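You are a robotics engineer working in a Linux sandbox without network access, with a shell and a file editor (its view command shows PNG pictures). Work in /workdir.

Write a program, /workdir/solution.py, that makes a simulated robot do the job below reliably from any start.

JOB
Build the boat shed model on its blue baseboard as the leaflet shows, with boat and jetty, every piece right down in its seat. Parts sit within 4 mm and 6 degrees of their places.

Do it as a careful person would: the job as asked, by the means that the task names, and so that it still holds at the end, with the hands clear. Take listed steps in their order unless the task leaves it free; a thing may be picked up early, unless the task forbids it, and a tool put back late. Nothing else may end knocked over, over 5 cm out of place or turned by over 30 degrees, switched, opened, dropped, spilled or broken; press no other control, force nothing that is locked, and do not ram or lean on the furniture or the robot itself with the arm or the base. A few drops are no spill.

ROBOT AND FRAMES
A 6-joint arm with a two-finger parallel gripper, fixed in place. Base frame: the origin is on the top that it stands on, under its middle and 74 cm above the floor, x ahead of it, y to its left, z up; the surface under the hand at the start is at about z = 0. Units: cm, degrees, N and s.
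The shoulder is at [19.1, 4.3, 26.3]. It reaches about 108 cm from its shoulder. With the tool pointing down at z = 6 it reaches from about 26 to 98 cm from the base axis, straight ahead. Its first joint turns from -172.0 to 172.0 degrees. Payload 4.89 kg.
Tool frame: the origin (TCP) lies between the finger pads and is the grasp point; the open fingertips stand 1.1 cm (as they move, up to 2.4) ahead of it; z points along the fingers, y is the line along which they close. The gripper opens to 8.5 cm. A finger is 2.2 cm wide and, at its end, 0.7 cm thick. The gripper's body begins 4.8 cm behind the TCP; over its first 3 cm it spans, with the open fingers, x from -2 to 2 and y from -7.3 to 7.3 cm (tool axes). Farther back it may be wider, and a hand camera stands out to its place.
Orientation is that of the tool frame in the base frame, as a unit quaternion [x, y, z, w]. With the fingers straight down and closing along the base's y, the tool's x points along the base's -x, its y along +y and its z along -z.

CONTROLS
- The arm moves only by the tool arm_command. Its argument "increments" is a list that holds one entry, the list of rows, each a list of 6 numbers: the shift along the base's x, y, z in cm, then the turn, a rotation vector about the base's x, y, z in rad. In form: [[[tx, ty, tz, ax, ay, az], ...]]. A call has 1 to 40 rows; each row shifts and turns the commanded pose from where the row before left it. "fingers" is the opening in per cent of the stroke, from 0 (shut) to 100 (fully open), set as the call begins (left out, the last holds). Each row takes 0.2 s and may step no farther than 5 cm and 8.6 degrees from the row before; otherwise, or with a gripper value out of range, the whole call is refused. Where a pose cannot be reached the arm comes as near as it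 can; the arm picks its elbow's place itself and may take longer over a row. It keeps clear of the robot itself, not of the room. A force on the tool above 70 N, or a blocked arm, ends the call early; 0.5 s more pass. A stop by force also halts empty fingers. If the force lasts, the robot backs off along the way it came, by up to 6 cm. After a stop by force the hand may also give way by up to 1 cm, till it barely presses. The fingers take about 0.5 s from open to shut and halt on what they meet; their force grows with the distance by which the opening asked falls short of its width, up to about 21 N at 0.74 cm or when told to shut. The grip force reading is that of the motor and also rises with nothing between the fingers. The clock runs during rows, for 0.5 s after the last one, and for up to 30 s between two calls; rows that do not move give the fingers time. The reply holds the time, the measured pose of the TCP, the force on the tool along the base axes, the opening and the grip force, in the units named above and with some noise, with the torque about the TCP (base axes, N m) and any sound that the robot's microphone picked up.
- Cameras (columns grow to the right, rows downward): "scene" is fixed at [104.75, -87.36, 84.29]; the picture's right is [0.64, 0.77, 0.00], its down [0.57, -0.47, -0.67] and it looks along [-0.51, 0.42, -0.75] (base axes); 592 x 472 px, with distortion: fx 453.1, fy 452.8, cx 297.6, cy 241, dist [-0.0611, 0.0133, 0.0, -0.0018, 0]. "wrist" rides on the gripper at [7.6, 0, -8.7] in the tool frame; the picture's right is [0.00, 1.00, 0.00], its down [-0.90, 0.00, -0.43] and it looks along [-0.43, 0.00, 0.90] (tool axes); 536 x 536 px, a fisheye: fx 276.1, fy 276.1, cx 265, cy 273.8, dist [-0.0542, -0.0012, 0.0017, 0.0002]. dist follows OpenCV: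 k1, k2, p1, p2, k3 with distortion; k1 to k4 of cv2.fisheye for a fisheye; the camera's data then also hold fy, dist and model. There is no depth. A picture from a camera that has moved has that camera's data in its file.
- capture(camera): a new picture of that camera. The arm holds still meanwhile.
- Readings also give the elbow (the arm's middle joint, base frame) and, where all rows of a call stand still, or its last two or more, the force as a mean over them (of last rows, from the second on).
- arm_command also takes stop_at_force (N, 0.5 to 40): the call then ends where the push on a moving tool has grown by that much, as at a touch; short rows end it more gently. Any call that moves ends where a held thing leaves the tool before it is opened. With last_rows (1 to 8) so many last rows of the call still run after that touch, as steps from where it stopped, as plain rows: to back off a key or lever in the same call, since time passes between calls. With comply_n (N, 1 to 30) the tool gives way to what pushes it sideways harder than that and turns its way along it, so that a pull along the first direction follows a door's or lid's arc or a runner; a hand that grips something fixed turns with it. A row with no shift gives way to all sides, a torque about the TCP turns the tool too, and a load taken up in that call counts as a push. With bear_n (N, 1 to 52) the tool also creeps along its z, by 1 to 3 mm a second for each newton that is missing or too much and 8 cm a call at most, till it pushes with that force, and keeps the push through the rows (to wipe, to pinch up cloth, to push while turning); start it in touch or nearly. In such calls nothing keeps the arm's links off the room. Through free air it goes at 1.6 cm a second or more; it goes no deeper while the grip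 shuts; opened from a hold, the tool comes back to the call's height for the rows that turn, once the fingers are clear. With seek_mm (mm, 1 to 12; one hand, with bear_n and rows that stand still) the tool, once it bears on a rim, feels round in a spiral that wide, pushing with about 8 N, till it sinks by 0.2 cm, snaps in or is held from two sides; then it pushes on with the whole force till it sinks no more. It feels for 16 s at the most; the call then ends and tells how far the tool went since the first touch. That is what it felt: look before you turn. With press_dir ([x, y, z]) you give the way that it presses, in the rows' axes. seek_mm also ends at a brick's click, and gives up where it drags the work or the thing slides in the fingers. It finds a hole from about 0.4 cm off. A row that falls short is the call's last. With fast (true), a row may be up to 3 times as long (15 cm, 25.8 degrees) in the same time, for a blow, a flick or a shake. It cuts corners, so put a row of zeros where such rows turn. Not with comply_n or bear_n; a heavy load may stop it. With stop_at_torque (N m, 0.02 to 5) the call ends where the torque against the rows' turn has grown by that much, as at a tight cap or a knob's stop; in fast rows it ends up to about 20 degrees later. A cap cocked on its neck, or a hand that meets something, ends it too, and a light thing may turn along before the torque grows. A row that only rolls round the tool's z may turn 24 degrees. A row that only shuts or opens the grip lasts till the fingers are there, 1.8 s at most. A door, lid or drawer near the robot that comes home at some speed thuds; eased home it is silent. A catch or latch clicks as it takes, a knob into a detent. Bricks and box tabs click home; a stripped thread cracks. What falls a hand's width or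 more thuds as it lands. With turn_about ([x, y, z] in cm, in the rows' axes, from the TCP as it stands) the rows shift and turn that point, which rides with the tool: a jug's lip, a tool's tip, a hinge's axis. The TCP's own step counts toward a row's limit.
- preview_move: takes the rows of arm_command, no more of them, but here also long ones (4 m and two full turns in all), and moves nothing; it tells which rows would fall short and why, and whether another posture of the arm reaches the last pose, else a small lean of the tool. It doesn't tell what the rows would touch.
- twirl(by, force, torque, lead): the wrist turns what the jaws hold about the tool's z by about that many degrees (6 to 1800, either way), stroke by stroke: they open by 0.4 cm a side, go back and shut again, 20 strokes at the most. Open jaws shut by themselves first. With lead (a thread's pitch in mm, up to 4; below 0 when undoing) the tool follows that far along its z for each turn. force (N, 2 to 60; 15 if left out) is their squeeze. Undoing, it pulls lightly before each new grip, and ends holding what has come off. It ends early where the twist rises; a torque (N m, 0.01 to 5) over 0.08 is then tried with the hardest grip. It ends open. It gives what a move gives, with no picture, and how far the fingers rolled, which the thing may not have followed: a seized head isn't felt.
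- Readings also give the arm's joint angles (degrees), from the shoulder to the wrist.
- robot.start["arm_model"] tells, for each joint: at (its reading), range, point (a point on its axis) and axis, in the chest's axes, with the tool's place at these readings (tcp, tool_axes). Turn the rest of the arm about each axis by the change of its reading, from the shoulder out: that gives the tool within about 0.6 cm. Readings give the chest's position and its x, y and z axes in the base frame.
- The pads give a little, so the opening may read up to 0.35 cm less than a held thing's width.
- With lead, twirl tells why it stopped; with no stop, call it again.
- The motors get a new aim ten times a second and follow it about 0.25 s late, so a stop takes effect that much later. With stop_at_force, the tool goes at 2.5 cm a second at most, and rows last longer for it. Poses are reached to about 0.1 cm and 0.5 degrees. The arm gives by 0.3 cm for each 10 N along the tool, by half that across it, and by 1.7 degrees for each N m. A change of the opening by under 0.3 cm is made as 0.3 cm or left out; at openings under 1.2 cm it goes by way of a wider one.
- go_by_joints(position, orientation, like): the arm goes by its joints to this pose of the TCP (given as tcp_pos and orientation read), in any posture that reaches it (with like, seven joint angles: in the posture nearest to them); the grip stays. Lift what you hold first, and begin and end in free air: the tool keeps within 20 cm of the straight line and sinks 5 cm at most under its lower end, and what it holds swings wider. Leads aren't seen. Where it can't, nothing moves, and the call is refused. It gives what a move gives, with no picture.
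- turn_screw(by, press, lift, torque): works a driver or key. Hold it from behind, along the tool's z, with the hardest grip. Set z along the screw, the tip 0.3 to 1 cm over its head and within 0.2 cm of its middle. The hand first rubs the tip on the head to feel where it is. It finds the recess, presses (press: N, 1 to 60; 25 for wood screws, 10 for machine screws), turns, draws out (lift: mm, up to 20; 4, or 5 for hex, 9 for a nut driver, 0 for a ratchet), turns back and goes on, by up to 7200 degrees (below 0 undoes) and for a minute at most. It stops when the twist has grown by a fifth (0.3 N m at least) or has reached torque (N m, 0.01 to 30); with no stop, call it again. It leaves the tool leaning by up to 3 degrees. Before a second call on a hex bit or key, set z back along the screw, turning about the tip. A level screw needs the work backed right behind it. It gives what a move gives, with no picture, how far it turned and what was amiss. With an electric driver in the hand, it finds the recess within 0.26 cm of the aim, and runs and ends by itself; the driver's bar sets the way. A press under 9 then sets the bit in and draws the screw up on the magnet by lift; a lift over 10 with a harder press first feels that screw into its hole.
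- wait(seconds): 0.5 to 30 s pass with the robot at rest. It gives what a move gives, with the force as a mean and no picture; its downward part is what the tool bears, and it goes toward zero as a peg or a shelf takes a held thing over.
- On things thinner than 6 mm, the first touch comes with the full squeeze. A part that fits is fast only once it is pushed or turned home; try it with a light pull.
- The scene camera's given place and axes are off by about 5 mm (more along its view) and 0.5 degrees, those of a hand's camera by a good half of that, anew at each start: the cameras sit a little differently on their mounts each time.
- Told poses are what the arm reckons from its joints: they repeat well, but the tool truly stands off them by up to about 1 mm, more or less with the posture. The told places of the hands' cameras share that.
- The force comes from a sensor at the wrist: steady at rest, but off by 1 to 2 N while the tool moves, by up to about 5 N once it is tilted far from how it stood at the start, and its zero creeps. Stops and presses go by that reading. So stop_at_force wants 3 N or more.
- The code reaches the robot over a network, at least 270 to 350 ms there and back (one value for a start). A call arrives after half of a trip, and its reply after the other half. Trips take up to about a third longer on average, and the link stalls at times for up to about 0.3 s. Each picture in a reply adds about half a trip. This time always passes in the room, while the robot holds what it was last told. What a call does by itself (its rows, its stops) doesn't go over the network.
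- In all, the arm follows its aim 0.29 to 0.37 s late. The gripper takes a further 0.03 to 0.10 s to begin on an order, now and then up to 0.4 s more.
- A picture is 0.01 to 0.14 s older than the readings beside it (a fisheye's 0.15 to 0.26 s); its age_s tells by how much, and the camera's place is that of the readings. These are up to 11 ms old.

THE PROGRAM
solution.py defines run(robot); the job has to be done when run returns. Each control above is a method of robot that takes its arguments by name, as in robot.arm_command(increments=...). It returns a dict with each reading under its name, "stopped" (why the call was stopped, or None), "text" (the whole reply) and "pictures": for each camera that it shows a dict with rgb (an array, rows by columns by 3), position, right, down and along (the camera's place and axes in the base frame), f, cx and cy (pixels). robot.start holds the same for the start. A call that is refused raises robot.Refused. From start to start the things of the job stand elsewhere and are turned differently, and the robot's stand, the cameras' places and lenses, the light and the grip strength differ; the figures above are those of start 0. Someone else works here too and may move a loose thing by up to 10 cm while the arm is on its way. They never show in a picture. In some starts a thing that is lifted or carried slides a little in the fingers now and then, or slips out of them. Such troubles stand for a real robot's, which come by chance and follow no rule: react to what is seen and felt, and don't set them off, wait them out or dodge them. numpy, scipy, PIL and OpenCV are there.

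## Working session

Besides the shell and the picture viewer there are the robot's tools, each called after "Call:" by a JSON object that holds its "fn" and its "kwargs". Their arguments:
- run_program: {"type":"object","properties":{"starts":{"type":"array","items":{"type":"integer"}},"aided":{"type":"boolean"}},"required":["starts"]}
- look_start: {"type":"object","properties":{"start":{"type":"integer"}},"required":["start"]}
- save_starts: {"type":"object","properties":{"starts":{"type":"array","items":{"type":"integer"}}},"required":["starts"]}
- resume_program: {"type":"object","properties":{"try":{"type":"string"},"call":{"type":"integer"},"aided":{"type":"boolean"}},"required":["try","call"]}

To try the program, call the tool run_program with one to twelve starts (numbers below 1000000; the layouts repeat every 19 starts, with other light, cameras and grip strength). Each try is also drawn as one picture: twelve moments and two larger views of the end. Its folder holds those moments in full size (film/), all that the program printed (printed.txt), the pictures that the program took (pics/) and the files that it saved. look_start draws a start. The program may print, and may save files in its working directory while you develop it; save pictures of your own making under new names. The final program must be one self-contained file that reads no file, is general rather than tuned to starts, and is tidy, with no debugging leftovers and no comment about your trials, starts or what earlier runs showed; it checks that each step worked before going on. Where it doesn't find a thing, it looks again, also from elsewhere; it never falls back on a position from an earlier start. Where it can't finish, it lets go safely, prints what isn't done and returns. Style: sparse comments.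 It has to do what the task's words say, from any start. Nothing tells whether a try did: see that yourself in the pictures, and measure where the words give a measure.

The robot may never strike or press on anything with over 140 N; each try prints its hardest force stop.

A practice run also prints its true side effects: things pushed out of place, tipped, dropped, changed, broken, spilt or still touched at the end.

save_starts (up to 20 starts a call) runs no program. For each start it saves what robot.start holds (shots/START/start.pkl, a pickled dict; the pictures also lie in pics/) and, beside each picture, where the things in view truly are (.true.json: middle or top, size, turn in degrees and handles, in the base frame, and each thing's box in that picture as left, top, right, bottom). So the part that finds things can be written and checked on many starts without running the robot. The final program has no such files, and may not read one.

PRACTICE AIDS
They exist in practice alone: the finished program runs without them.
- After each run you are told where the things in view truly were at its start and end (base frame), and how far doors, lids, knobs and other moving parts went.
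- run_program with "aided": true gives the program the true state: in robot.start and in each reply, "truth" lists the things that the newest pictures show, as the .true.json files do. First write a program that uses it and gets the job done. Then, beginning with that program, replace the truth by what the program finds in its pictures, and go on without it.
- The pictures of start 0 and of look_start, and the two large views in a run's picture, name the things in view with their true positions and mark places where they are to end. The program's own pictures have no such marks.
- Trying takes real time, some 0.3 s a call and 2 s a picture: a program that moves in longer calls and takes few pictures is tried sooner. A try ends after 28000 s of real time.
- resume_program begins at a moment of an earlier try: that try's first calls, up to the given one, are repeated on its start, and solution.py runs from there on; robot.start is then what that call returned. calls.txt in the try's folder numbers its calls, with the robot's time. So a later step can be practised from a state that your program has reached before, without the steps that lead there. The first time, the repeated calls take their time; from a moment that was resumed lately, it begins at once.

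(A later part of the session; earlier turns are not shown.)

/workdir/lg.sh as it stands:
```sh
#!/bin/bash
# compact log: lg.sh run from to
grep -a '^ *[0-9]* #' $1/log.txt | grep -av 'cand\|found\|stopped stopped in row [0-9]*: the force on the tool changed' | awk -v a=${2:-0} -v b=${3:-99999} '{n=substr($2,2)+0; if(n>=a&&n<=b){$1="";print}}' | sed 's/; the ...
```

```bash
cd /workdir && cat src/c_view.py
```

```text
# ---------------------------------------------------------------- cameras and edge fitting

def match(tint, colour):
    misses = [((np.maximum(np.maximum(lo - tint, tint - hi), 0) / np.float32([0.03, 0.03, 0.12])) ** 2).sum(-1)
              for lo, hi in np.float32(colour).reshape(-1, 3, 2).swapaxes(1, 2)]
    return np.exp(-0.5 * np.min(misses, 0))


class View:
    def __init__(self, pic, mount=None, blockers=()):
        u, _, vt = np.linalg.svd(np.array([pic["right"], pic["down"], pic["along"]], float).T)
        self.told = frame(u @ vt, pic["position"])
        self.mount = np.eye(4) if mount is None else mount
        self.focal = np.array([pic["f"], pic.get("fy", pic["f"])])
        self.centre = np.array([pic["cx"], pic["cy"]])
        self.dist = np.array(pic.get("dist", np.zeros(5)), float)
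        self.fisheye = pic.get("model") == "fisheye"
        self.img = np.asarray(pic["rgb"], np.float32)
        self.size = np.array(self.img.shape[1::-1])
        self.blockers = list(blockers)

    @property
    def pose(self):
        return self.told @ self.mount

    def project(self, pts):
        q = apply(inv(self.pose), pts)
        k = self.dist
        if self.fisheye:
            r = np.hypot(q[..., 0], q[..., 1]) + 1e-9
            t = np.minimum(np.arctan2(r, q[..., 2]), 1.5)
            t2 = t * t
            xy = q[..., :2] * (t * (1 + t2 * (k[0] + t2 * (k[1] + t2 * (k[2] + t2 * k[3])))) / r)[..., None]
        else:
            a, b = (np.clip(q[..., i] / np.maximum(q[..., 2], 1e-3), -1.2, 1.2) for i in (0, 1))
            r2 = a * a + b * b
            g = 1 + r2 * (k[0] + r2 * (k[1] + r2 * k[4]))
            xy = np.stack([a * g + 2 * k[2] * a * b + k[3] * (r2 + 2 * a * a),
                           b * g + k[2] * (r2 + 2 * b * b) + 2 * k[3] * a * b], -1)
        return xy * self.focal + self.centre

    def shows(self, uv, margin=6):
        ok = ((uv > margin) & (uv < self.size - 1 - margin)).all(-1)
        if self.fisheye:
            ok &= np.linalg.norm(uv - self.centre, axis=-1) < self.size[0] / 2 - 8 - margin
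        return ok

    @staticmethod
    def sample(uv, img):
        uv = uv.astype(np.float32)
        return cv2.remap(img, uv[..., 0], uv[..., 1], cv2.INTER_LINEAR, borderMode=cv2.BORDER_REPLICATE)

    def light(self):
        """The picture in linear light, where blur leaves an edge in its place."""
        return (self.img / 255) ** 2.2

    def tint(self):
        """Log red/green, log blue/green and log brightness, each relative to the green table top."""
        log = np.log(cv2.GaussianBlur(self.img, (0, 0), 0.6) + 4)
        tint = np.dstack([log[..., 0] - log[..., 1], log[..., 2] - log[..., 1], log[..., 1]])
        green = (tint[..., 0] + tint[..., 1] < -0.22) & (tint[..., 0] < 0) & (tint[..., 1] < -0.04) & (tint[..., 2] > 3.7)
        return tint - (np.median(tint[green], 0) if green.sum() > 500 else np.float32([-0.12, -0.19, 4.7]))

    def clear(self):
        """1 where the picture shows the room, 0 on the hand and outside the lens."""
        uv = np.stack(np.meshgrid(*map(np.arange, self.size)), -1)
        clear = self.shows(uv, 1).astype(np.uint8)
        for shape, pose in self.blockers:
            for solid in shape.solids:
                rim = np.vstack([np.linspace(a, b, 5) for a, b in itertools.combinations(solid, 2)])
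                cv2.fillConvexPoly(clear, cv2.convexHull(self.project(apply(pose, rim)).astype(np.int32)), 0)
        return cv2.erode(clear, np.ones((7, 7), np.uint8)).astype(np.float32)

    def share(self, colour, pts, others):
        """How many of the points are in sight, and how many of these show the colour."""
        uv = self.project(pts)[None]
        seen = (self.shows(uv) & (self.sample(uv, self.clear) > 0.9))[0] & ~self.hidden(pts, others, 0.05)
        return seen.sum(), match(self.sample(uv, self.tint)[0], colour)[seen].sum()

    def hidden(self, pts, bodies, grow):
        eye, out = self.pose[:3, 3], np.zeros(len(pts), bool)
        rays = unit(pts - eye)
        for shape, pose in bodies:
            middle = apply(pose, shape.middle) - eye
            near = middle @ middle - (rays @ middle) ** 2 < (np.linalg.norm(shape.size) / 2 + 0.3) ** 2
            if near.any():
                back = inv(pose)
                out[near] |= shape.hides(apply(back, pts[near]), apply(back, eye), grow)
        return out

    def without(self, bodies):
        """The same view with these bodies blanked out."""
        other = copy.copy(self)
        other.blockers = self.blockers + bodies
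        other.__dict__.pop("clear", None)
        return other


class Edges:
    """The visible edge points of a shape in one view, each with the picture's contrast across it."""
    STEP = 0.5

    def __init__(self, view, shape, pose, others=(), reach=4.0):
        self.view = view
        eye = apply(inv(pose), view.pose[:3, 3])
        side = unit(np.cross(shape.tan, shape.pts - eye))
        local = shape.pts + side * shape.radius[:, None]
        keep = view.shows(view.project(apply(pose, local)))
        ray = unit(local - eye)
        keep &= np.abs((ray * shape.tan).sum(1)) < 0.985
        keep &= np.abs((ray * shape.face).sum(1)) >= 0.12 * np.linalg.norm(shape.face, axis=1)
        keep[keep] = ~shape.hides(local[keep], eye, -0.004)
        keep[keep] = ~view.hidden(apply(pose, local[keep]), view.blockers, 0.12)
        keep[keep] = ~view.hidden(apply(pose, local[keep]), others, -0.01)
        self.local, edge = local[keep], shape.edge[keep]
        self.count = len(self.local)
        if not self.count:
            return
        pts = apply(pose, self.local)
        # The points of one edge share their error, far ones blur together and low ones merge with their shadow.
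        self.vote = np.where(pts[:, 2] < 0.5, 0.15, 1) / (1 + np.bincount(edge)[edge] / 5)
        self.vote /= 1 + (np.linalg.norm(self.local - eye, axis=1) / 42) ** 6
        self.uv = view.project(pts)
        tan = unit(view.project(pts + 0.01 * shape.tan[keep] @ pose[:3, :3].T) - self.uv)
        self.normal = tan[:, ::-1] * (1, -1)
        self.half = int(reach / self.STEP) + 6
        across = np.arange(-self.half, self.half + 1)[None, :, None] * self.STEP * self.normal[:, None]
        strip = sum(view.sample((self.uv + s * tan)[:, None] + across, view.light) for s in (-1.2, 0, 1.2)) / 3
        slope = ndimage.gaussian_filter1d(strip, 1.3, axis=1, order=1) / self.STEP
        grey = slope.mean(2, keepdims=True)
        self.contrast = np.sqrt(grey[..., 0] ** 2 + 1.5 * ((slope - grey) ** 2).sum(2))
        light = ndimage.gaussian_filter1d(strip.mean(2), 3, axis=1) + 0.004
        self.merit = self.contrast * 116 / light ** 0.545
        if shape.colour is not None:
            own = match(view.sample(self.uv[:, None] + across, view.tint), shape.colour)
            self.merit *= 0.3 + 0.7 * ndimage.gaussian_filter1d(ndimage.maximum_filter1d(own, 11, axis=1), 1, axis=1)
        self.strength = np.tanh(self.merit / (255 * (light ** 0.455).mean(1, keepdims=True) + 30) * 22)

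    def rows(self, pose):
        """Points in the base frame, their shift across the edge in pixels, and its gradient."""
        pts = apply(pose, self.local)
        uv = self.view.project(pts)
        grad = np.stack([((self.view.project(pts + 0.01 * e) - uv) * self.normal).sum(1) for e in np.eye(3)], 1)
        return pts, ((uv - self.uv) * self.normal).sum(1), grad * 100

    def peaks(self, shift, window):
        """The strongest edge near each predicted place: its shift and a weight."""
        c = self.contrast
        offsets = np.arange(-self.half, self.half + 1) * self.STEP
        is_peak = np.zeros(c.shape, bool)
        is_peak[:, 1:-1] = (c[:, 1:-1] > c[:, :-2]) & (c[:, 1:-1] >= c[:, 2:])
        off = (offsets - shift[:, None]) / window
        merit = np.where(is_peak & (np.abs(off) < 1), self.merit * (1 - 0.7 * off ** 2), 0)
        k = np.clip(merit.argmax(1), 1, c.shape[1] - 2)
        i = np.arange(len(k))
        a, b, d = c[i, k - 1], c[i, k], c[i, k + 1]
        fine = np.clip(0.5 * (a - d) / np.minimum(a - 2 * b + d, -1e-6), -0.5, 0.5)
        weight = np.where(merit[i, k] > 0, np.clip(self.strength[i, k] * 1.5 - 0.3, 0, 1), 0)
        return offsets[k] + fine * self.STEP, weight


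def twist_rows(pts, grad, pose):
    return np.c_[grad @ pose[:3, :3], np.cross(pts - pose[:3, 3], grad) @ pose[:3, :3]]


def nudged(pose, step):
    return pose @ frame(spin(step[3:]), step[:3])


def offset(base, pose):
    d = inv(base) @ pose
    return np.r_[d[:3, 3], rotvec(d)]


def spreads(sigma):
    return np.maximum(np.r_[sigma[:3], np.radians(sigma[3:])], 1e-5)


def robust(err, scale):
    return np.clip(1 - (err / scale) ** 2, 0, 1) ** 2


def search(views, shape, pose, span, others=()):
    """Best match of the edges among poses within the span (cm and degrees, in the shape's axes)."""
    span = spreads(span)
    arm = np.linalg.norm(shape.pts, axis=1).max()
    near = min(np.linalg.norm(v.pose[:3, 3] - pose[:3, 3]) / v.focal[0] for v in views)
    reach = min(45.0, (np.linalg.norm(span[:3]) + arm * np.linalg.norm(span[3:])) / near + 2)
    sets = [e for e in (Edges(v, shape, pose, others, reach) for v in views) if e.count]
    if not sets:
        return pose
    jac = np.vstack([twist_rows(*e.rows(pose)[::2], pose) for e in sets]) / Edges.STEP
    strength = np.vstack([e.strength for e in sets])
    votes = np.cumsum(np.concatenate([e.vote for e in sets]))
    pick = np.searchsorted(votes, np.linspace(0, votes[-1], min(2 * len(jac), 400)))
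    jac, strength, half = jac[pick], strength[pick], sets[0].half
    strength = strength - 0.5 * ndimage.uniform_filter1d(strength, 17, axis=1)
    rng = np.random.default_rng(0)
    steps = np.vstack([np.zeros(6), rng.uniform(-1, 1, (3000, 6)) * span])
    for blur in (2.5, 1.5, 0.8, 0.5):
        smooth = ndimage.gaussian_filter1d(strength, blur, axis=1)
        k = np.clip(np.rint(steps @ jac.T).astype(int) + half, 0, 2 * half)
        merit = smooth[np.arange(len(jac)), k].mean(1) - 0.004 * ((steps / span) ** 2).sum(1)
        best = steps[np.argsort(-merit)[:30]]
        jitter = np.minimum(span / 3, blur / np.sqrt((jac ** 2).mean(0) + 1e-9))
        steps = np.vstack([best, np.repeat(best, 30, 0) + rng.normal(size=(900, 6)) * jitter])
    return nudged(pose, best[0])


class Fit:
    """A shape's pose fitted to the edges in some views, held to a prior by sigma (cm and degrees)."""

    def __init__(self, views, shape, pose, sigma, others=(), span=None, pivot=None):
        local = np.eye(4) if pivot is None else inv(pivot) @ pose
        shape, pose = shape.moved(local), pose @ inv(local)
        prior, stiff = pose, 1 / spreads(sigma) ** 2
        if span is not None:
            pose = search(views, shape, pose, span, others)
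        self.count, self.score, self.evidence, self.support = 0, 0.0, 0.0, np.zeros(6)
        for windows in ((2.5, 2.0, 1.5), (1.5, 1.2, 1.2)):
            sets = [e for e in (Edges(v, shape, pose, others) for v in views) if e.count]
            for window in windows if sets else ():
                jac, err, weight = [], [], []
                for e in sets:
                    pts, shift, grad = e.rows(pose)
                    found, w = e.peaks(shift, window)
                    jac.append(twist_rows(pts, grad, pose))
                    err.append(found - shift)
                    weight.append(w)
                jac, err, weight = np.vstack(jac), np.concatenate(err), np.concatenate(weight)
                vote, step = np.concatenate([e.vote for e in sets]), np.zeros(6)
                for _ in range(3):
                    w = vote * weight * robust(err - jac @ step, window) / 0.4 ** 2
                    info = jac.T @ (jac * w[:, None]) + np.diag(stiff)
                    step = np.linalg.solve(info, jac.T @ (w * err) - stiff * offset(prior, pose))
                pose = nudged(pose, step)
                agree = np.minimum(2 * weight, 1) * (np.abs(err - jac @ step) < 0.8)
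                self.count, self.score, self.evidence = len(err), agree @ vote / vote.sum(), (agree - 0.55) @ vote
                self.support = (agree * vote) @ jac ** 2 / (vote @ jac ** 2 + 1e-9)
        self.pose = pose @ local


def calibrate(views, shape, pose, mount):
    """Fits the hand camera's mount and a level shape's pose together. The mount is changed in place."""
    stiff = 1 / np.r_[spreads((9, 9, 0.3, 0.1, 0.1, 9)), spreads((0.5, 0.5, 0.8, 0.7, 0.7, 0.7))] ** 2
    first = pose
    for turn in range(4):
        sets = []
        for v in views:
            own = pose if turn else Fit([v], shape, pose, (1, 1, 0.5, 0.6, 0.6, 2), span=(0.8, 0.8, 0.5, 0, 0, 1.5)).pose
            e = Edges(v, shape, own)
            if e.count:
                sets.append((e, *e.peaks(np.zeros(e.count), 1.5)))
        for k in range(4):
            jac, err, weight = [], [], []
            for e, found, w in sets:
                pts, shift, grad = e.rows(pose)
                jac.append(np.c_[twist_rows(pts, grad, pose), -twist_rows(pts, grad, e.view.pose)])
                err.append(found - shift)
                weight.append(w)
            jac, err, weight = np.vstack(jac), np.concatenate(err), np.concatenate(weight)
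            w = weight * (robust(err, 1.5) if turn or k > 1 else 1) / 0.6 ** 2
            pull = np.r_[offset(first, pose), offset(np.eye(4), mount)]
            step = np.linalg.solve(jac.T @ (jac * w[:, None]) + np.diag(stiff), jac.T @ (w * err) - stiff * pull)
            pose = nudged(pose, step[:6])
            mount[:] = nudged(mount, step[6:])
    return pose, float(np.sqrt((w * err ** 2).sum() / w.sum()))


def around(pos, radius):
    return pos[:2] - radius, pos[:2] + radius


def grid_over(area, step):
    return np.stack(np.meshgrid(*(np.arange(lo, hi, step) for lo, hi in zip(*area))), -1)


def colour_maps(views, colour, grid, levels):
    """For each height and each place of the grid: how well the views agree that the colour is there."""
    layers = [np.dstack([match(v.tint, colour) * v.clear, v.clear]) for v in views]
    maps = []
    for z in levels:
        pts = np.dstack([grid, np.full(grid.shape[:2], z)])
        total = 0
        for view, layer in zip(views, layers):
            uv = view.project(pts)
            weight = view.shows(uv, 1) * (30 / np.linalg.norm(pts - view.pose[:3, 3], axis=2)) ** 2
            total = total + view.sample(uv, layer) * weight[..., None]
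        maps.append(((total[..., 0] + 0.002) / (total[..., 1] + 0.008)) ** 2)
    return np.float32(maps)


def spot(views, marks, area, count, period=180, step=0.25, spacing=2.0):
    """Places (merit, x, y, yaw) in the area where each set of marks (colour, points) falls on its colour."""
    grid = grid_over(area, step)
    radius = max(np.linalg.norm(pts[:, :2], axis=1).max() for _, pts in marks)
    pad, sets = int(radius / step) + 2, []
    for colour, pts in marks:
        levels, level_of = np.unique(pts[:, 2].round(1), return_inverse=True)
        maps = np.pad(colour_maps(views, colour, grid, levels), ((0, 0), (pad, pad), (pad, pad)))
        sets.append((pts, level_of, maps))
    own, level_of, maps = sets[0]
    near = ndimage.maximum_filter(maps[level_of[0]], int(2 * np.linalg.norm(own[0, :2]) / step) + 7)
    rows, cols = np.nonzero(near[pad:-pad, pad:-pad] > 0.15)
    if not len(rows):
        return []
    flat = (rows + pad) * maps.shape[2] + cols + pad
    best, best_yaw = np.zeros(len(flat)), np.zeros(len(flat))
    for yaw in np.arange(0, period, np.degrees(1.5 * step / radius) if radius > 1 else period):
        merit = 1
        for pts, level_of, maps in sets:
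            cells = np.rint(apply(at(yaw=yaw), pts)[:, :2] / step).astype(int)
            hops = (level_of * maps.shape[1] + cells[:, 1]) * maps.shape[2] + cells[:, 0]
            merit = merit * sum(maps.ravel()[flat + hop] for hop in hops) / len(hops)
        best_yaw[merit > best] = yaw
        best = np.maximum(best, merit)
    xy, found = grid[rows, cols], []
    while len(found) < count and best.max() > 0.15:
        top = best.max()
        tied = np.flatnonzero((best > top - 0.02) & (np.linalg.norm(xy - xy[best.argmax()], axis=1) < spacing))
        k = tied[np.linalg.norm(xy[tied] - xy[tied].mean(0), axis=1).argmin()]
        found.append((float(top), *xy[k], best_yaw[k]))
        local = apply(inv(at(*xy[k], 0, best_yaw[k])), np.c_[xy, np.zeros(len(xy))])
        best[(np.abs(local[:, :2]) < np.abs(own[:, :2]).max(0) + spacing / 2).all(1)] = 0
        best[tied] = 0
    return found


def tumble(views, colour, pts, stances, area, top, step):
    """Poses at any slant that put the points into a patch of the colour. Half the search starts from the stances."""
    grid = grid_over(area, step)
    volume = np.pad(colour_maps(views, colour, grid, np.arange(0, top, step)).T, 1)
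    origin, rng = np.r_[area[0], 0] - step, np.random.default_rng(0)
    seeds = np.argwhere(volume > 0.35) * step + origin
    if not len(seeds):
        return
    middle, n = pts.mean(0), 20000
    pts = pts - middle
    rots = np.vstack([Rotation.random(n, rng).as_matrix(),
                      spin(np.outer(rng.uniform(0, 2 * np.pi, n), EZ)) @ rng.choice(stances, n)])
    places = rng.choice(seeds, 2 * n) - np.einsum("nij,nj->ni", rots, rng.choice(pts, 2 * n))

    def merit(rots, places, blur):
        cells = np.rint((pts @ rots.swapaxes(-1, -2) + places[..., None, :] - origin) / step).astype(int)
        flat = np.ravel_multi_index(tuple(np.moveaxis(cells, -1, 0)), volume.shape, "clip")
        return blurred[blur].ravel()[flat].mean(-1)

    blurred = {blur: ndimage.gaussian_filter(volume, blur / step) for blur in (0.6, 0.3, 0.15)}
    best = np.argsort(-merit(rots, places, 0.6))[:200]
    rots, places, each = rots[best], places[best], np.arange(200)
    levers = np.linalg.norm(np.cross(pts[:, None], np.eye(3)), axis=2).max(0)
    for blur in np.repeat(list(blurred), 6):
        steps = rng.normal(size=(200, 40, 6)) * blur * rng.uniform(0, 2, (200, 40, 6)) ** 2
        steps[:, 0] = 0
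        new_rots = rots[:, None] @ spin((steps[..., 3:] / levers).reshape(-1, 3)).reshape(200, 40, 3, 3)
        new_places = places[:, None] + steps[..., :3] @ rots.swapaxes(1, 2)
        merits = merit(new_rots, new_places, blur)
        best = merits.argmax(1)
        rots, places, merits = new_rots[each, best], new_places[each, best], merits[each, best]
    clouds = []
    for k in np.argsort(-merits):
        cloud = pts @ rots[k].T + places[k]
        if merits[k] > 0.15 and all(cdist(cloud, other).min(1).max() > 1.6 for other in clouds):
            clouds.append(cloud)
            yield frame(rots[k], places[k] - rots[k] @ middle)
```

```bash
cd /workdir && ./lg.sh runs/024_start94 0 330 170 | cut -c1-170 | head -230
```

```text
 #4 board_in [34.95 -50.81 2.80 | yaw 127.4 tilt 0.3 -0.1] 1.00 612
 #16 calib fits [1. 1. 1. 1.]
 #16 calib [35.02 -50.72 3.03 | yaw 127.3 tilt 0.1 -0.1] 0.15 [-0.12 -0.09 -0.24 -0. 0. 0. ]
 #38 leaflet [3.16 -49.90 0.03 | yaw -139.1 tilt 0.0 0.0] 1.00 212
 #61 plan jetty ((0, 0, 3.4), 180, 18, 0, 0) 5.40 False
 #64 refit jetty [-0.01 0.06 0.00 | yaw -0.2 tilt -0.0 -0.0] 1.00 160 [1. 0.99 1. 0.99 1. 0.99]
 #67 gripped 3.20 [ 0.2 -0.2 1.2] [0.02 -0.03 0.03 | yaw 0.2 tilt 0.0 0.2]
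 #68 places [(np.float64(0.5), 0), (np.float64(0.8), 0), (np.float64(0.7), 0), (np.float64(0.1), 0), (np.float64(0.3), 0), (np.float64(0.8), 0), (np.float64(0.1), 0), (np
 #71 truth-est [-0.05 0.01 0.37] tilt 2 0.23
 #71 measured [ 0.11 -0.01 0.26 -0.44 1.44 0.31] 0.98 111
 #73 staged [0.05 -0.00 0.20 | yaw -0.4 tilt 0.0 0.3] [28.52 -75.22 -0.10 | yaw -60.0 tilt 0.0 0.0] stopped in row 16: the force on the tool changed by as much as was ask
 #76 plan jetty ((0, 0, 3.4), 180, 0, 0, 0) 5.40 True
 #79 refit jetty [0.12 0.01 0.04 | yaw -0.4 tilt -0.0 -0.0] 0.82 179 [0.58 0.99 0.95 0.99 0.58 0.96]
 #82 gripped 3.20 [-0.4 -0.1 0.4] [-0.03 0.01 -0.01 | yaw 0.6 tilt -0.2 -0.1]
 #83 insert 0 0.00
 #86 truth-est [0.09 0.01 0.16] tilt 1 0.21
 #86 hold [ 0.07 0.01 0.16 0.02 -0.13 0.07] 0.83 152 [0.75 0.99 0.99]
 #86 hold [ 0.07 0.01 0.17 0.02 -0.22 0.07] 0.82 152 [0.73 0.99 0.99]
 #86 board [-0.02 0.01 -0.05 | yaw -0.0 tilt 0.0 -0.0] 1.00 311 [1. 0.99 1. ]
 #89 truth-est [ 0.03 0. -0. ] tilt 1 0.20
 #89 hold [0.01 0.03 0.13 0.03 0.17 0.11] 0.72 153 [0.46 0.94 0.86]
 #89 hold [ 0.1 0.03 0.12 0.03 -0.27 0.14] 0.81 155 [0.65 0.97 0.98]
 #89 board [-0.01 -0.02 0.04 | yaw 0.0 tilt 0.0 0.0] 1.00 309 [1. 1. 1.]
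 #93 left [0. 0.05 2.29 0. 0.02 2.26] [-0.5 -0.1 -0.6]
 #95 left [-0.05 -0.07 0.03 -0.05 -0.06 -0.02] [ 0.4 -0.2 1. ]
 #95 left [-0.05 -0.07 0.03 -0.05 -0.06 -0.02] [ 0.4 -0.2 1. ]
 #96 truth-est [ 0.05 -0.04 0.08] tilt 1 0.35
 #96 hold [ 0.01 -0.01 0.15 0.02 0.15 0.04] 0.74 153 [0.51 0.8 0.71]
 #96 hold [ 0.1 -0.01 0.17 0.02 -0.5 0.08] 0.74 154 [0.59 0.82 0.84]
 #96 board [0.00 0.03 -0.01 | yaw -0.0 tilt -0.0 -0.0] 1.00 264 [1. 1. 1.]
 #96 left [-0.04 -0.05 0.01 -0.04 -0.06 -0.03] [ 0.4 -0.2 1. ]
 #99 board [-0.00 -0.02 0.00 | yaw 0.0 tilt 0.0 -0.0] 1.00 330 [1. 1. 1.]
 #99 sits jetty [-0.02 0.00 0.01 | yaw -0.1 tilt -0.2 -0.0] 0.83 178 0.03
 #100 plan boat ((-0.9, 0, 1.7), 0, 15, 6, 0) 6.00 False
 #103 refit boat [0.04 0.02 0.07 | yaw -0.0 tilt 0.1 0.0] 0.95 290 [0.94 0.95 0.98 0.99 0.98 0.93]
 #106 gripped 3.83 [-0.5 -0.4 1.4] [0.00 -0.02 -0.01 | yaw 0.5 tilt 0.1 -0.1]
 #108 truth-est [-0.14 0. 0.17] tilt 0 6.00
 #108 measured [-0.03 0.07 0.03 -6.29 -0. -0.27] 0.93 263
 #108 measured [-0.07 0.07 0.06 -1.11 -0.14 -0.79] 0.75 272
 #108 places [(np.float64(0.6), 0), (np.float64(0.4), 0), (np.float64(0.2), 0), (np.float64(0.0), 0), (np.float64(0.2), 0), (np.float64(0.4), 0), (np.float64(0.8), 0), (n
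 #111 truth-est [-0.06 -0.03 0.06] tilt 0 0.17
 #111 measured [ 0.02 -0.06 0.02 0.27 -0.01 0. ] 0.84 265
 #113 staged [-0.04 0.02 0.06 | yaw -0.8 tilt 0.2 -0.1] [24.52 -70.72 0.00 | yaw 90.0 tilt 0.0 0.0] stopped in row 18: the force on the tool changed by as much as was ask
 #116 plan boat ((-0.9, 0, 1.7), 0, 0, 0, 0) 6.00 True
 #119 refit boat [-0.05 0.03 0.10 | yaw -0.7 tilt 0.1 -0.0] 1.00 261 [1. 1. 1. 1. 1. 1.]
 #122 gripped 3.80 [-0.3 0.4 2.6] [-0.04 0.01 -0.04 | yaw 0.6 tilt -0.1 0.0]
 #123 insert 1 0.00
 #126 truth-est [-0.08 -0.03 0.07] tilt 1 0.48
 #126 hold [ 0.01 0.01 0.03 -0.02 -0.11 -0.31] 0.96 232 [0.97 0.99 0.99]
 #126 hold [ 0.01 0.01 0.04 -0.02 -0.2 -0.31] 0.95 232 [0.97 0.99 0.99]
 #126 board [-0.01 -0.01 0.03 | yaw -0.0 tilt -0.0 0.0] 0.96 309 [0.95 0.97 0.95]
 #129 truth-est [-0.08 -0.05 0.11] tilt 1 0.35
 #129 hold [ 0.03 0.03 0.04 -0.01 0.02 -0.26] 0.94 231 [0.94 0.99 0.98]
 #129 hold [ 0.03 0.03 0.04 -0.01 0.05 -0.26] 0.95 231 [0.95 0.99 0.99]
 #129 board [-0.02 -0.02 -0.03 | yaw -0.0 tilt 0.0 0.0] 0.96 293 [0.95 0.98 0.96]
 #134 left [-0.02 0.04 0.94 -0.02 0.04 0.97] [-0.1 0. -0.3]
 #135 left [ 0.05 -0. 0.57 0.05 -0.01 0.6 ] [-0.1 0.8 -1. ]
 #135 left [ 0.05 -0. 0.57 0.05 -0.01 0.6 ] [-0.1 0.8 -1. ]
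 #136 truth-est [-0.1 -0.05 0.05] tilt 1 0.50
 #136 hold [ 0.03 0.02 0.06 -0.01 -0.09 -0.21] 0.95 231 [0.97 0.98 0.98]
 #136 hold [ 0.03 0.02 0.06 -0.01 -0.16 -0.2 ] 0.95 231 [0.98 0.98 0.98]
 #136 board [0.02 -0.01 0.02 | yaw 0.0 tilt 0.0 0.0] 0.96 253 [0.96 0.97 0.95]
 #136 left [0.03 0.02 0.54 0.03 0.01 0.56] [-0.1 0.8 -1. ]
 #136 left [-0.01 0.04 0.59 -0.01 0.01 0.63] [-0.1 0.8 -1. ]
 #136 NOT IN
 #138 truth-est [-0.11 -0.06 0.04] tilt 0 0.37
 #138 hold [ 0. 0.02 0.01 -0.01 0.04 -0.18] 0.95 232 [0.94 0.98 0.98]
 #138 hold [ 0. 0.02 0.01 -0.01 0.08 -0.18] 0.96 232 [0.97 0.98 0.99]
 #138 board [-0.03 0.01 0.01 | yaw 0.0 tilt 0.0 -0.0] 0.95 292 [0.96 0.96 0.95]
 #140 left [ 0.02 -0. 0.94 0.02 -0.02 0.92] [-0.5 -0.2 -0.5]
 #141 left [ 0.06 -0. 0.05 0.06 -0.02 0.03] [-0.5 -0.1 0.7]
 #141 left [ 0.06 -0. 0.05 0.06 -0.02 0.03] [-0.5 -0.1 0.7]
 #142 truth-est [-0.13 -0.05 0.04] tilt 0 0.17
 #142 hold [ 0.01 0.02 0.01 -0. -0.04 -0.15] 0.95 232 [0.97 0.98 0.99]
 #142 hold [ 0.01 0.02 0.02 -0. -0.07 -0.15] 0.94 232 [0.96 0.98 0.99]
 #142 board [0.02 0.01 -0.00 | yaw 0.0 tilt 0.1 -0.0] 0.94 219 [0.93 0.97 0.96]
 #142 left [ 0.05 -0.02 0.05 0.05 -0.03 0.04] [-0.5 -0.1 0.7]
 #145 board [-0.01 -0.00 -0.01 | yaw -0.0 tilt -0.1 0.0] 0.96 334 [0.98 0.95 0.94]
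 #145 sits boat [0.05 -0.03 0.06 | yaw -0.2 tilt 0.3 -0.1] 0.99 261 0.09
 #146 plan door wall ((0, 0, 6.0), 0, 0, 0.0, 0.0) 2.80 True
 #149 refit door wall [0.02 -0.01 0.02 | yaw -0.1 tilt -0.1 -0.0] 0.92 187 [1. 0.89 1. 0.85 1. 0.96]
 #152 gripped 0.59 [ 0. -0.1 0.5] [-0.02 -0.01 -0.01 | yaw 0.2 tilt 0.0 -0.1]
 #153 insert 2 0.00
 #156 truth-est [-0.13 -0.05 0.1 ] tilt 0 0.38
 #156 hold [-0.09 -0.04 -0.02 0.11 0.03 -0.1 ] 0.79 172 [1. 0.99 1. ]
 #156 hold [-0.09 -0.04 -0.02 0.11 0.03 -0.11] 0.79 172 [1. 0.99 1. ]
 #156 board [0.04 -0.01 -0.01 | yaw 0.0 tilt 0.0 -0.1] 1.00 457 [1. 1. 1.]
 #159 truth-est [-0.04 -0.02 0.08] tilt 0 0.15
 #159 hold [-0.06 -0.04 0.01 0.19 0.03 -0.03] 0.91 181 [1. 1. 1.]
 #159 hold [-0.06 -0.04 0.01 0.19 0.03 -0.03] 0.91 182 [1. 1. 1.]
 #159 board [-0.02 -0.00 0.01 | yaw -0.0 tilt 0.0 0.0] 1.00 410 [1. 1. 1.]
 #161 left [ 0.01 -0.03 1.49 -0. -0.03 1.48] [-0.2 0.1 -0.1]
 #162 left [-0.03 -0.04 0.04 -0.04 -0.04 0.05] [ 0.2 -0.2 0.8]
 #162 left [-0.03 -0.04 0.04 -0.04 -0.04 0.05] [ 0.2 -0.2 0.8]
 #163 truth-est [0.02 0.03 0.06] tilt 0 0.08
 #163 hold [-0.07 -0.04 -0.02 0.15 -0.01 0.05] 0.89 182 [1. 1. 1.]
 #163 hold [ 0.03 -0.05 -0.16 0.12 1.09 0.02] 0.81 186 [1. 1. 1.]
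 #163 board [-0.02 0.00 0.02 | yaw 0.0 tilt -0.0 -0.0] 0.99 371 [0.97 1. 1. ]
 #163 left [-0.01 -0.03 0.05 -0.03 -0.03 0.06] [ 0.2 -0.2 0.8]
 #166 board [0.03 0.02 0.00 | yaw -0.0 tilt 0.0 -0.0] 0.96 461 [0.93 0.96 0.92]
 #166 sits door wall [-0.01 0.01 0.01 | yaw -0.3 tilt 0.0 -0.1] 0.91 197 0.02
 #167 plan window wall ((0, 0, 6.0), 0, 0, 0.0, 0.0) 2.80 True
 #170 refit window wall [0.01 -0.03 0.03 | yaw -0.1 tilt -0.1 -0.0] 0.92 221 [1. 0.88 1. 0.85 1. 0.93]
 #173 gripped 0.59 [ 0. -0.1 0.5] [0.02 0.00 0.01 | yaw 0.5 tilt -0.0 -0.1]
 #174 insert 3 0.00
 #177 truth-est [-0.04 -0.04 0.06] tilt 0 0.46
 #177 hold [-0. 0.04 -0.01 0.05 -0.02 0.04] 0.67 157 [1. 1. 1.]
 #177 hold [ 0. 0.03 -0.01 0.09 -0.01 0.16] 0.73 159 [1. 1. 1.]
 #177 board [0.03 -0.01 -0.05 | yaw -0.0 tilt 0.0 0.1] 0.91 398 [0.91 0.93 0.91]
 #180 truth-est [-0.08 -0.07 0.08] tilt 0 0.08
 #180 hold [ 0.02 0.02 -0.04 0.07 -0.01 0.02] 0.79 160 [1. 1. 1.]
 #180 hold [ 0.01 0.03 -0.04 0.07 0.03 0.02] 0.76 160 [0.84 0.9 0.88]
 #180 board [-0.04 0.01 0.03 | yaw 0.0 tilt -0.0 0.0] 0.93 288 [0.92 0.96 0.98]
 #183 left [ 0.03 -0.03 1.46 0.03 -0.03 1.44] [-0.1 0.1 -0.2]
 #184 left [0.01 0. 0.07 0.01 0. 0.07] [ 0.2 -0.2 1.3]
 #184 left [0.01 0. 0.07 0.01 0. 0.07] [ 0.2 -0.2 1.3]
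 #185 truth-est [-0.06 -0.02 0.08] tilt 0 0.09
 #185 hold [-0.04 0.04 -0.03 -0.04 -0.06 0.16] 0.78 159 [1. 1. 1.]
 #185 hold [-0.04 0.04 -0.03 -0.04 -0.06 0.16] 0.77 159 [1. 0.99 1. ]
 #185 board [-0.03 -0.02 0.00 | yaw 0.0 tilt 0.1 -0.0] 0.89 265 [0.91 0.91 0.97]
 #185 left [-0.02 0. 0.04 -0.02 -0.01 0.04] [ 0.2 -0.2 1.3]
 #188 board [0.04 -0.01 -0.01 | yaw -0.0 tilt -0.1 0.1] 0.93 318 [0.95 0.93 0.92]
 #188 sits window wall [-0.04 0.00 0.03 | yaw -0.1 tilt -0.1 -0.2] 0.74 230 0.05
 #189 plan window wall ((0, 0, 6.0), 0, 0, 0.0, 0.0) 2.80 True
 #192 refit window wall [0.00 -0.07 -0.03 | yaw -0.3 tilt -0.1 0.0] 0.87 221 [1. 0.85 1. 0.85 1. 0.89]
 #195 gripped 0.59 [0. 0.3 0.5] [0.04 0.04 -0.00 | yaw 0.3 tilt 0.1 -0.1]
 #196 insert 4 0.00
 #199 truth-est [-0.07 0.04 0.02] tilt 0 0.40
 #199 hold [-0.04 0.02 0. 0.06 0.07 0.01] 0.67 159 [1. 0.99 1. ]
 #199 hold [-0.04 0.02 0. 0.07 0.08 0.01] 0.67 159 [1. 0.99 1. ]
 #199 board [0.02 0.03 -0.02 | yaw 0.0 tilt 0.1 -0.1] 0.86 274 [0.87 0.87 0.87]
 #202 truth-est [-0.02 -0.02 0.38] tilt 0 0.38
 #202 hold [0.03 0.04 0.1 0.13 0.02 0.02] 0.74 157 [1. 0.99 1. ]
 #202 hold [0.03 0.04 0.1 0.13 0.04 0.02] 0.74 157 [1. 0.99 1. ]
 #202 board [-0.03 -0.01 0.03 | yaw 0.0 tilt -0.0 -0.0] 0.84 229 [0.91 0.83 0.86]
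 #205 left [-0.03 0.04 1.41 -0.03 0.02 1.42] [-0.1 0. -0.1]
 #206 left [-0.03 0.02 1.29 -0.03 0. 1.3 ] [-0.2 0.5 0.1]
 #206 left [-0.03 0.02 1.29 -0.03 0. 1.3 ] [-0.2 0.5 0.1]
 #207 truth-est [-0.08 0.01 0.24] tilt 0 0.31
 #207 hold [-0.03 0.03 0.32 0.04 0.3 0.07] 0.75 153 [1. 0.99 1. ]
 #207 hold [ 0.07 0.04 -0. 0.09 -0.1 -0.08] 0.78 157 [1. 1. 1.]
 #207 SLID
 #207 board [-0.02 0.00 -0.01 | yaw -0.0 tilt 0.0 0.0] 0.84 220 [0.91 0.85 0.88]
 #207 left [-0.04 0.02 1.07 -0.04 -0. 1.12] [-0.2 0.5 0.1]
 #207 left [-0.04 0.02 1.07 -0.04 -0. 1.12] [-0.2 0.5 0.1]
 #207 NOT IN
 #209 truth-est [ 0. -0.06 0.03] tilt 0 0.58
 #209 hold [-0. 0. -0.03 0.06 -0.05 0.06] 0.74 153 [0.94 0.67 0.91]
 #209 hold [ 0.02 -0.01 0.5 0.05 4.68 -0. ] 0.62 145 [0.97 0.86 0.95]
 #209 board [0.01 -0.01 -0.00 | yaw 0.0 tilt -0.0 -0.0] 0.88 219 [0.91 0.89 0.91]
 #212 left [-0.02 0.05 1.46 -0.02 0.02 1.5 ] [-0.3 0.4 -0.2]
 #213 left [-0.01 0.02 0.03 -0.01 -0.01 0.07] [0.1 0. 0.6]
 #213 left [-0.01 0.02 0.03 -0.01 -0.01 0.07] [0.1 0. 0.6]
 #214 truth-est [-0.07 -0. 0.08] tilt 0 0.50
 #214 hold [-0.02 -0.01 0.01 -0. -0.12 0.12] 0.73 153 [1. 0.99 1. ]
 #214 hold [-0.03 -0.01 0.01 -0.01 -0.14 0.12] 0.73 153 [1. 0.99 1. ]
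 #214 board [-0.01 0.01 0.00 | yaw -0.0 tilt 0.0 0.0] 0.85 214 [0.9 0.85 0.91]
 #214 left [-0.04 0.01 0. -0.04 -0.02 0.03] [0.1 0. 0.6]
 #217 board [-0.00 0.00 0.00 | yaw -0.0 tilt 0.0 -0.0] 0.86 278 [0.91 0.85 0.87]
 #217 sits window wall [-0.04 0.06 -0.00 | yaw -0.2 tilt -0.1 -0.4] 0.91 241 0.08
 #218 plan post ((0, 0, 8.5), 0, 0, 0.0, 0.0) 3.60 True
 #221 refit post [0.00 -0.01 0.01 | yaw -2.3 tilt -0.0 -0.0] 0.90 190 [0.89 1. 1. 1. 0.86 0.94]
 #224 gripped 1.39 [0.2 0. 0.1] [0.01 0.03 0.04 | yaw 0.2 tilt -0.0 -0.1]
 #225 insert 5 0.90
 #228 truth-est [-0.05 -0.01 -0.06] tilt 0 0.26
 #228 hold [ 0.04 -0. -0.12 -0.05 -0.03 0.02] 0.90 170 [1. 1. 1.]
 #228 hold [ 0.04 -0. -0.12 -0.05 -0.04 0.02] 0.90 170 [1. 1. 1.]
 #228 board [0.06 -0.03 -0.01 | yaw -0.0 tilt 0.0 -0.0] 0.86 325 [0.83 0.87 0.81]
 #231 truth-est [-0.01 0.06 0.07] tilt 0 0.30
 #231 hold [-0. 0.01 -0.03 0.03 -0.07 -0. ] 0.82 164 [0.82 0.91 0.23]
 #231 hold [ 0.02 0.01 -0.06 -0.02 1.39 0. ] 0.83 165 [0.87 0.92 0.51]
 #231 SLID
 #231 board [-0.03 0.01 0.02 | yaw 0.1 tilt -0.0 0.0] 0.87 210 [0.8 0.95 0.86]
 #232 left [0.01 0.02 2.19 0.01 0. 2.19] [ 0.2 -0.2 -0.1]
 #233 left [-0.02 -0.02 2.1 -0.02 -0.04 2.1 ] [ 0.4 -0.2 0.4]
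 #233 left [-0.02 -0.02 2.1 -0.02 -0.04 2.1 ] [ 0.4 -0.2 0.4]
 #234 truth-est [-0.09 -0.03 -0.01] tilt 1 0.03
 #234 hold [ 0.02 -0.04 0.03 0.05 -0.25 -0.01] 0.77 164 [0.83 0.96 0.04]
 #234 hold [ 0.01 -0.04 0. 0.12 -5.4 -0.02] 0.85 161 [0.95 0.99 0.72]
 #234 SLID
 #234 board [0.02 0.01 0.00 | yaw -0.1 tilt 0.0 -0.0] 0.82 213 [0.73 0.87 0.73]
 #234 left [-0.92 0.02 2.2 -0.93 0.01 2.07] [ 0.4 -0.2 0.4]
 #234 left [-0.92 0.02 2.2 -0.93 0.01 2.07] [ 0.4 -0.2 0.4]
 #234 NOT IN
 #236 truth-est [ 0.25 0.01 -0.01] tilt 1 5.43
 #236 hold [ 0.04 0.02 -0.08 0.09 0.12 -0. ] 0.75 161 [0.56 0.53 0.05]
 #236 hold [ 0. 0.02 -0. 0.09 1.68 -0. ] 0.83 163 [0.83 0.85 0.47]
 #236 SLID
 #236 board [-0.00 -0.02 0.01 | yaw 0.1 tilt -0.0 0.0] 0.87 213 [0.86 0.89 0.82]
 #238 left [0.01 0.04 2.22 0.01 0.03 2.22] [ 1.8 -1.6 0.1]
 #239 left [0.01 0.05 2.08 0.01 0.05 2.08] [ 0.9 -0.5 0.4]
 #239 left [0.01 0.05 2.08 0.01 0.05 2.08] [ 0.9 -0.5 0.4]
 #240 truth-est [ 0.02 0.02 -0.02] tilt 2 0.10
 #240 hold [-0.02 0.01 0. -0.01 -0.01 0.01] 0.73 164 [0.73 0.84 0.03]
 #240 hold [-0.02 0.01 0.01 -0.02 -0.29 0. ] 0.74 162 [0.73 0.84 0.03]
 #240 board [-0.02 -0.01 0.01 | yaw -0.0 tilt -0.0 -0.1] 0.87 216 [0.83 0.9 0.84]
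 #240 left [0.01 0.04 2.07 0.01 0.03 2.06] [ 0.9 -0.5 0.4]
 #240 left [0.02 0.05 2.07 0.02 0.05 2.07] [ 0.9 -0.5 0.4]
 #240 NOT IN
 #242 truth-est [-0.01 0.02 0.02] tilt 2 0.30
 #242 hold [-0.02 -0. 0.03 -0.05 -0.2 0. ] 0.82 164 [0.82 0.86 0.59]
 #242 hold [-0.01 -0. 0.02 -0.05 -0.35 0.01] 0.81 164 [0.82 0.86 0.6 ]
 #242 board [0.03 0.02 -0.01 | yaw -0.0 tilt 0.0 0.0] 0.72 258 [0.72 0.66 0.65]
 #246 left [0.17 0.01 2.24 0.17 0.01 2.24] [ 0.4 -0.6 -0.6]
 #247 left [0.18 0.02 2.05 0.18 0.02 2.05] [-0.2 0.2 0.5]
 #247 left [0.18 0.02 2.05 0.18 0.02 2.05] [-0.2 0.2 0.5]
 #248 truth-est [-0.02 0.02 -0.05] tilt 0 0.27
 #248 hold [ 0.01 -0.02 0.06 0.05 -0.17 -0. ] 0.71 163 [0.78 0.89 0.07]
 #248 hold [ 0.02 -0.02 0.05 0.11 -2.02 -0.01] 0.76 163 [0.78 0.89 0.03]
 #248 board [0.01 -0.01 -0.04 | yaw 0.0 tilt -0.0 0.0] 0.90 252 [0.93 0.89 0.88]
 #248 left [0.22 0.07 2.07 0.22 0.07 2.07] [-0.2 0.2 0.5]
 #248 left [0.23 0.04 2.13 0.23 0.04 2.14] [-0.2 0.2 0.5]
 #248 NOT IN
 #250 truth-est [-0.03 0.06 -0.08] tilt 0 0.10
 #250 hold [ 0.02 0.02 0.04 0.02 -0.2 -0. ] 0.66 164 [0.71 0.82 0.09]
 #250 hold [ 0.02 0.02 0.04 0.1 -2.77 -0. ] 0.78 162 [0.81 0.86 0.58]
 #250 SLID
 #250 board [-0.02 -0.01 0.04 | yaw -0.0 tilt 0.1 -0.1] 0.88 289 [0.91 0.86 0.86]
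 #252 left [-0.17 -0. 2.3 -0.17 -0.01 2.29] [ 1. -1.9 -0.3]
 #253 left [-0.19 0.01 2. -0.19 -0. 2.01] [ 0.7 -0.5 0.1]
 #253 left [-0.19 0.01 2. -0.19 -0. 2.01] [ 0.7 -0.5 0.1]
 #254 truth-est [ 0.06 -0.01 -0.07] tilt 3 0.15
 #254 hold [-0.01 -0.02 -0. 0.04 -0.18 0. ] 0.75 162 [0.7 0.78 0.29]
 #254 hold [ 0. -0.02 -0.01 0.05 -0.43 0. ] 0.76 162 [0.7 0.78 0.31]
 #254 board [-0.00 0.00 -0.02 | yaw 0.0 tilt -0.0 0.1] 0.89 269 [0.85 0.91 0.89]
 #254 left [-0.21 0.03 2.05 -0.21 0.02 2.05] [ 0.7 -0.5 0.1]
 #254 left [-0.18 0.01 2.05 -0.18 -0. 2.05] [ 0.7 -0.5 0.1]
 #254 NOT IN
 #256 truth-est [ 0.06 0.04 -0.07] tilt 3 0.27
 #256 hold [-0. -0.01 -0.05 -0. -0.04 0.01] 0.69 162 [0.56 0.67 0.07]
```

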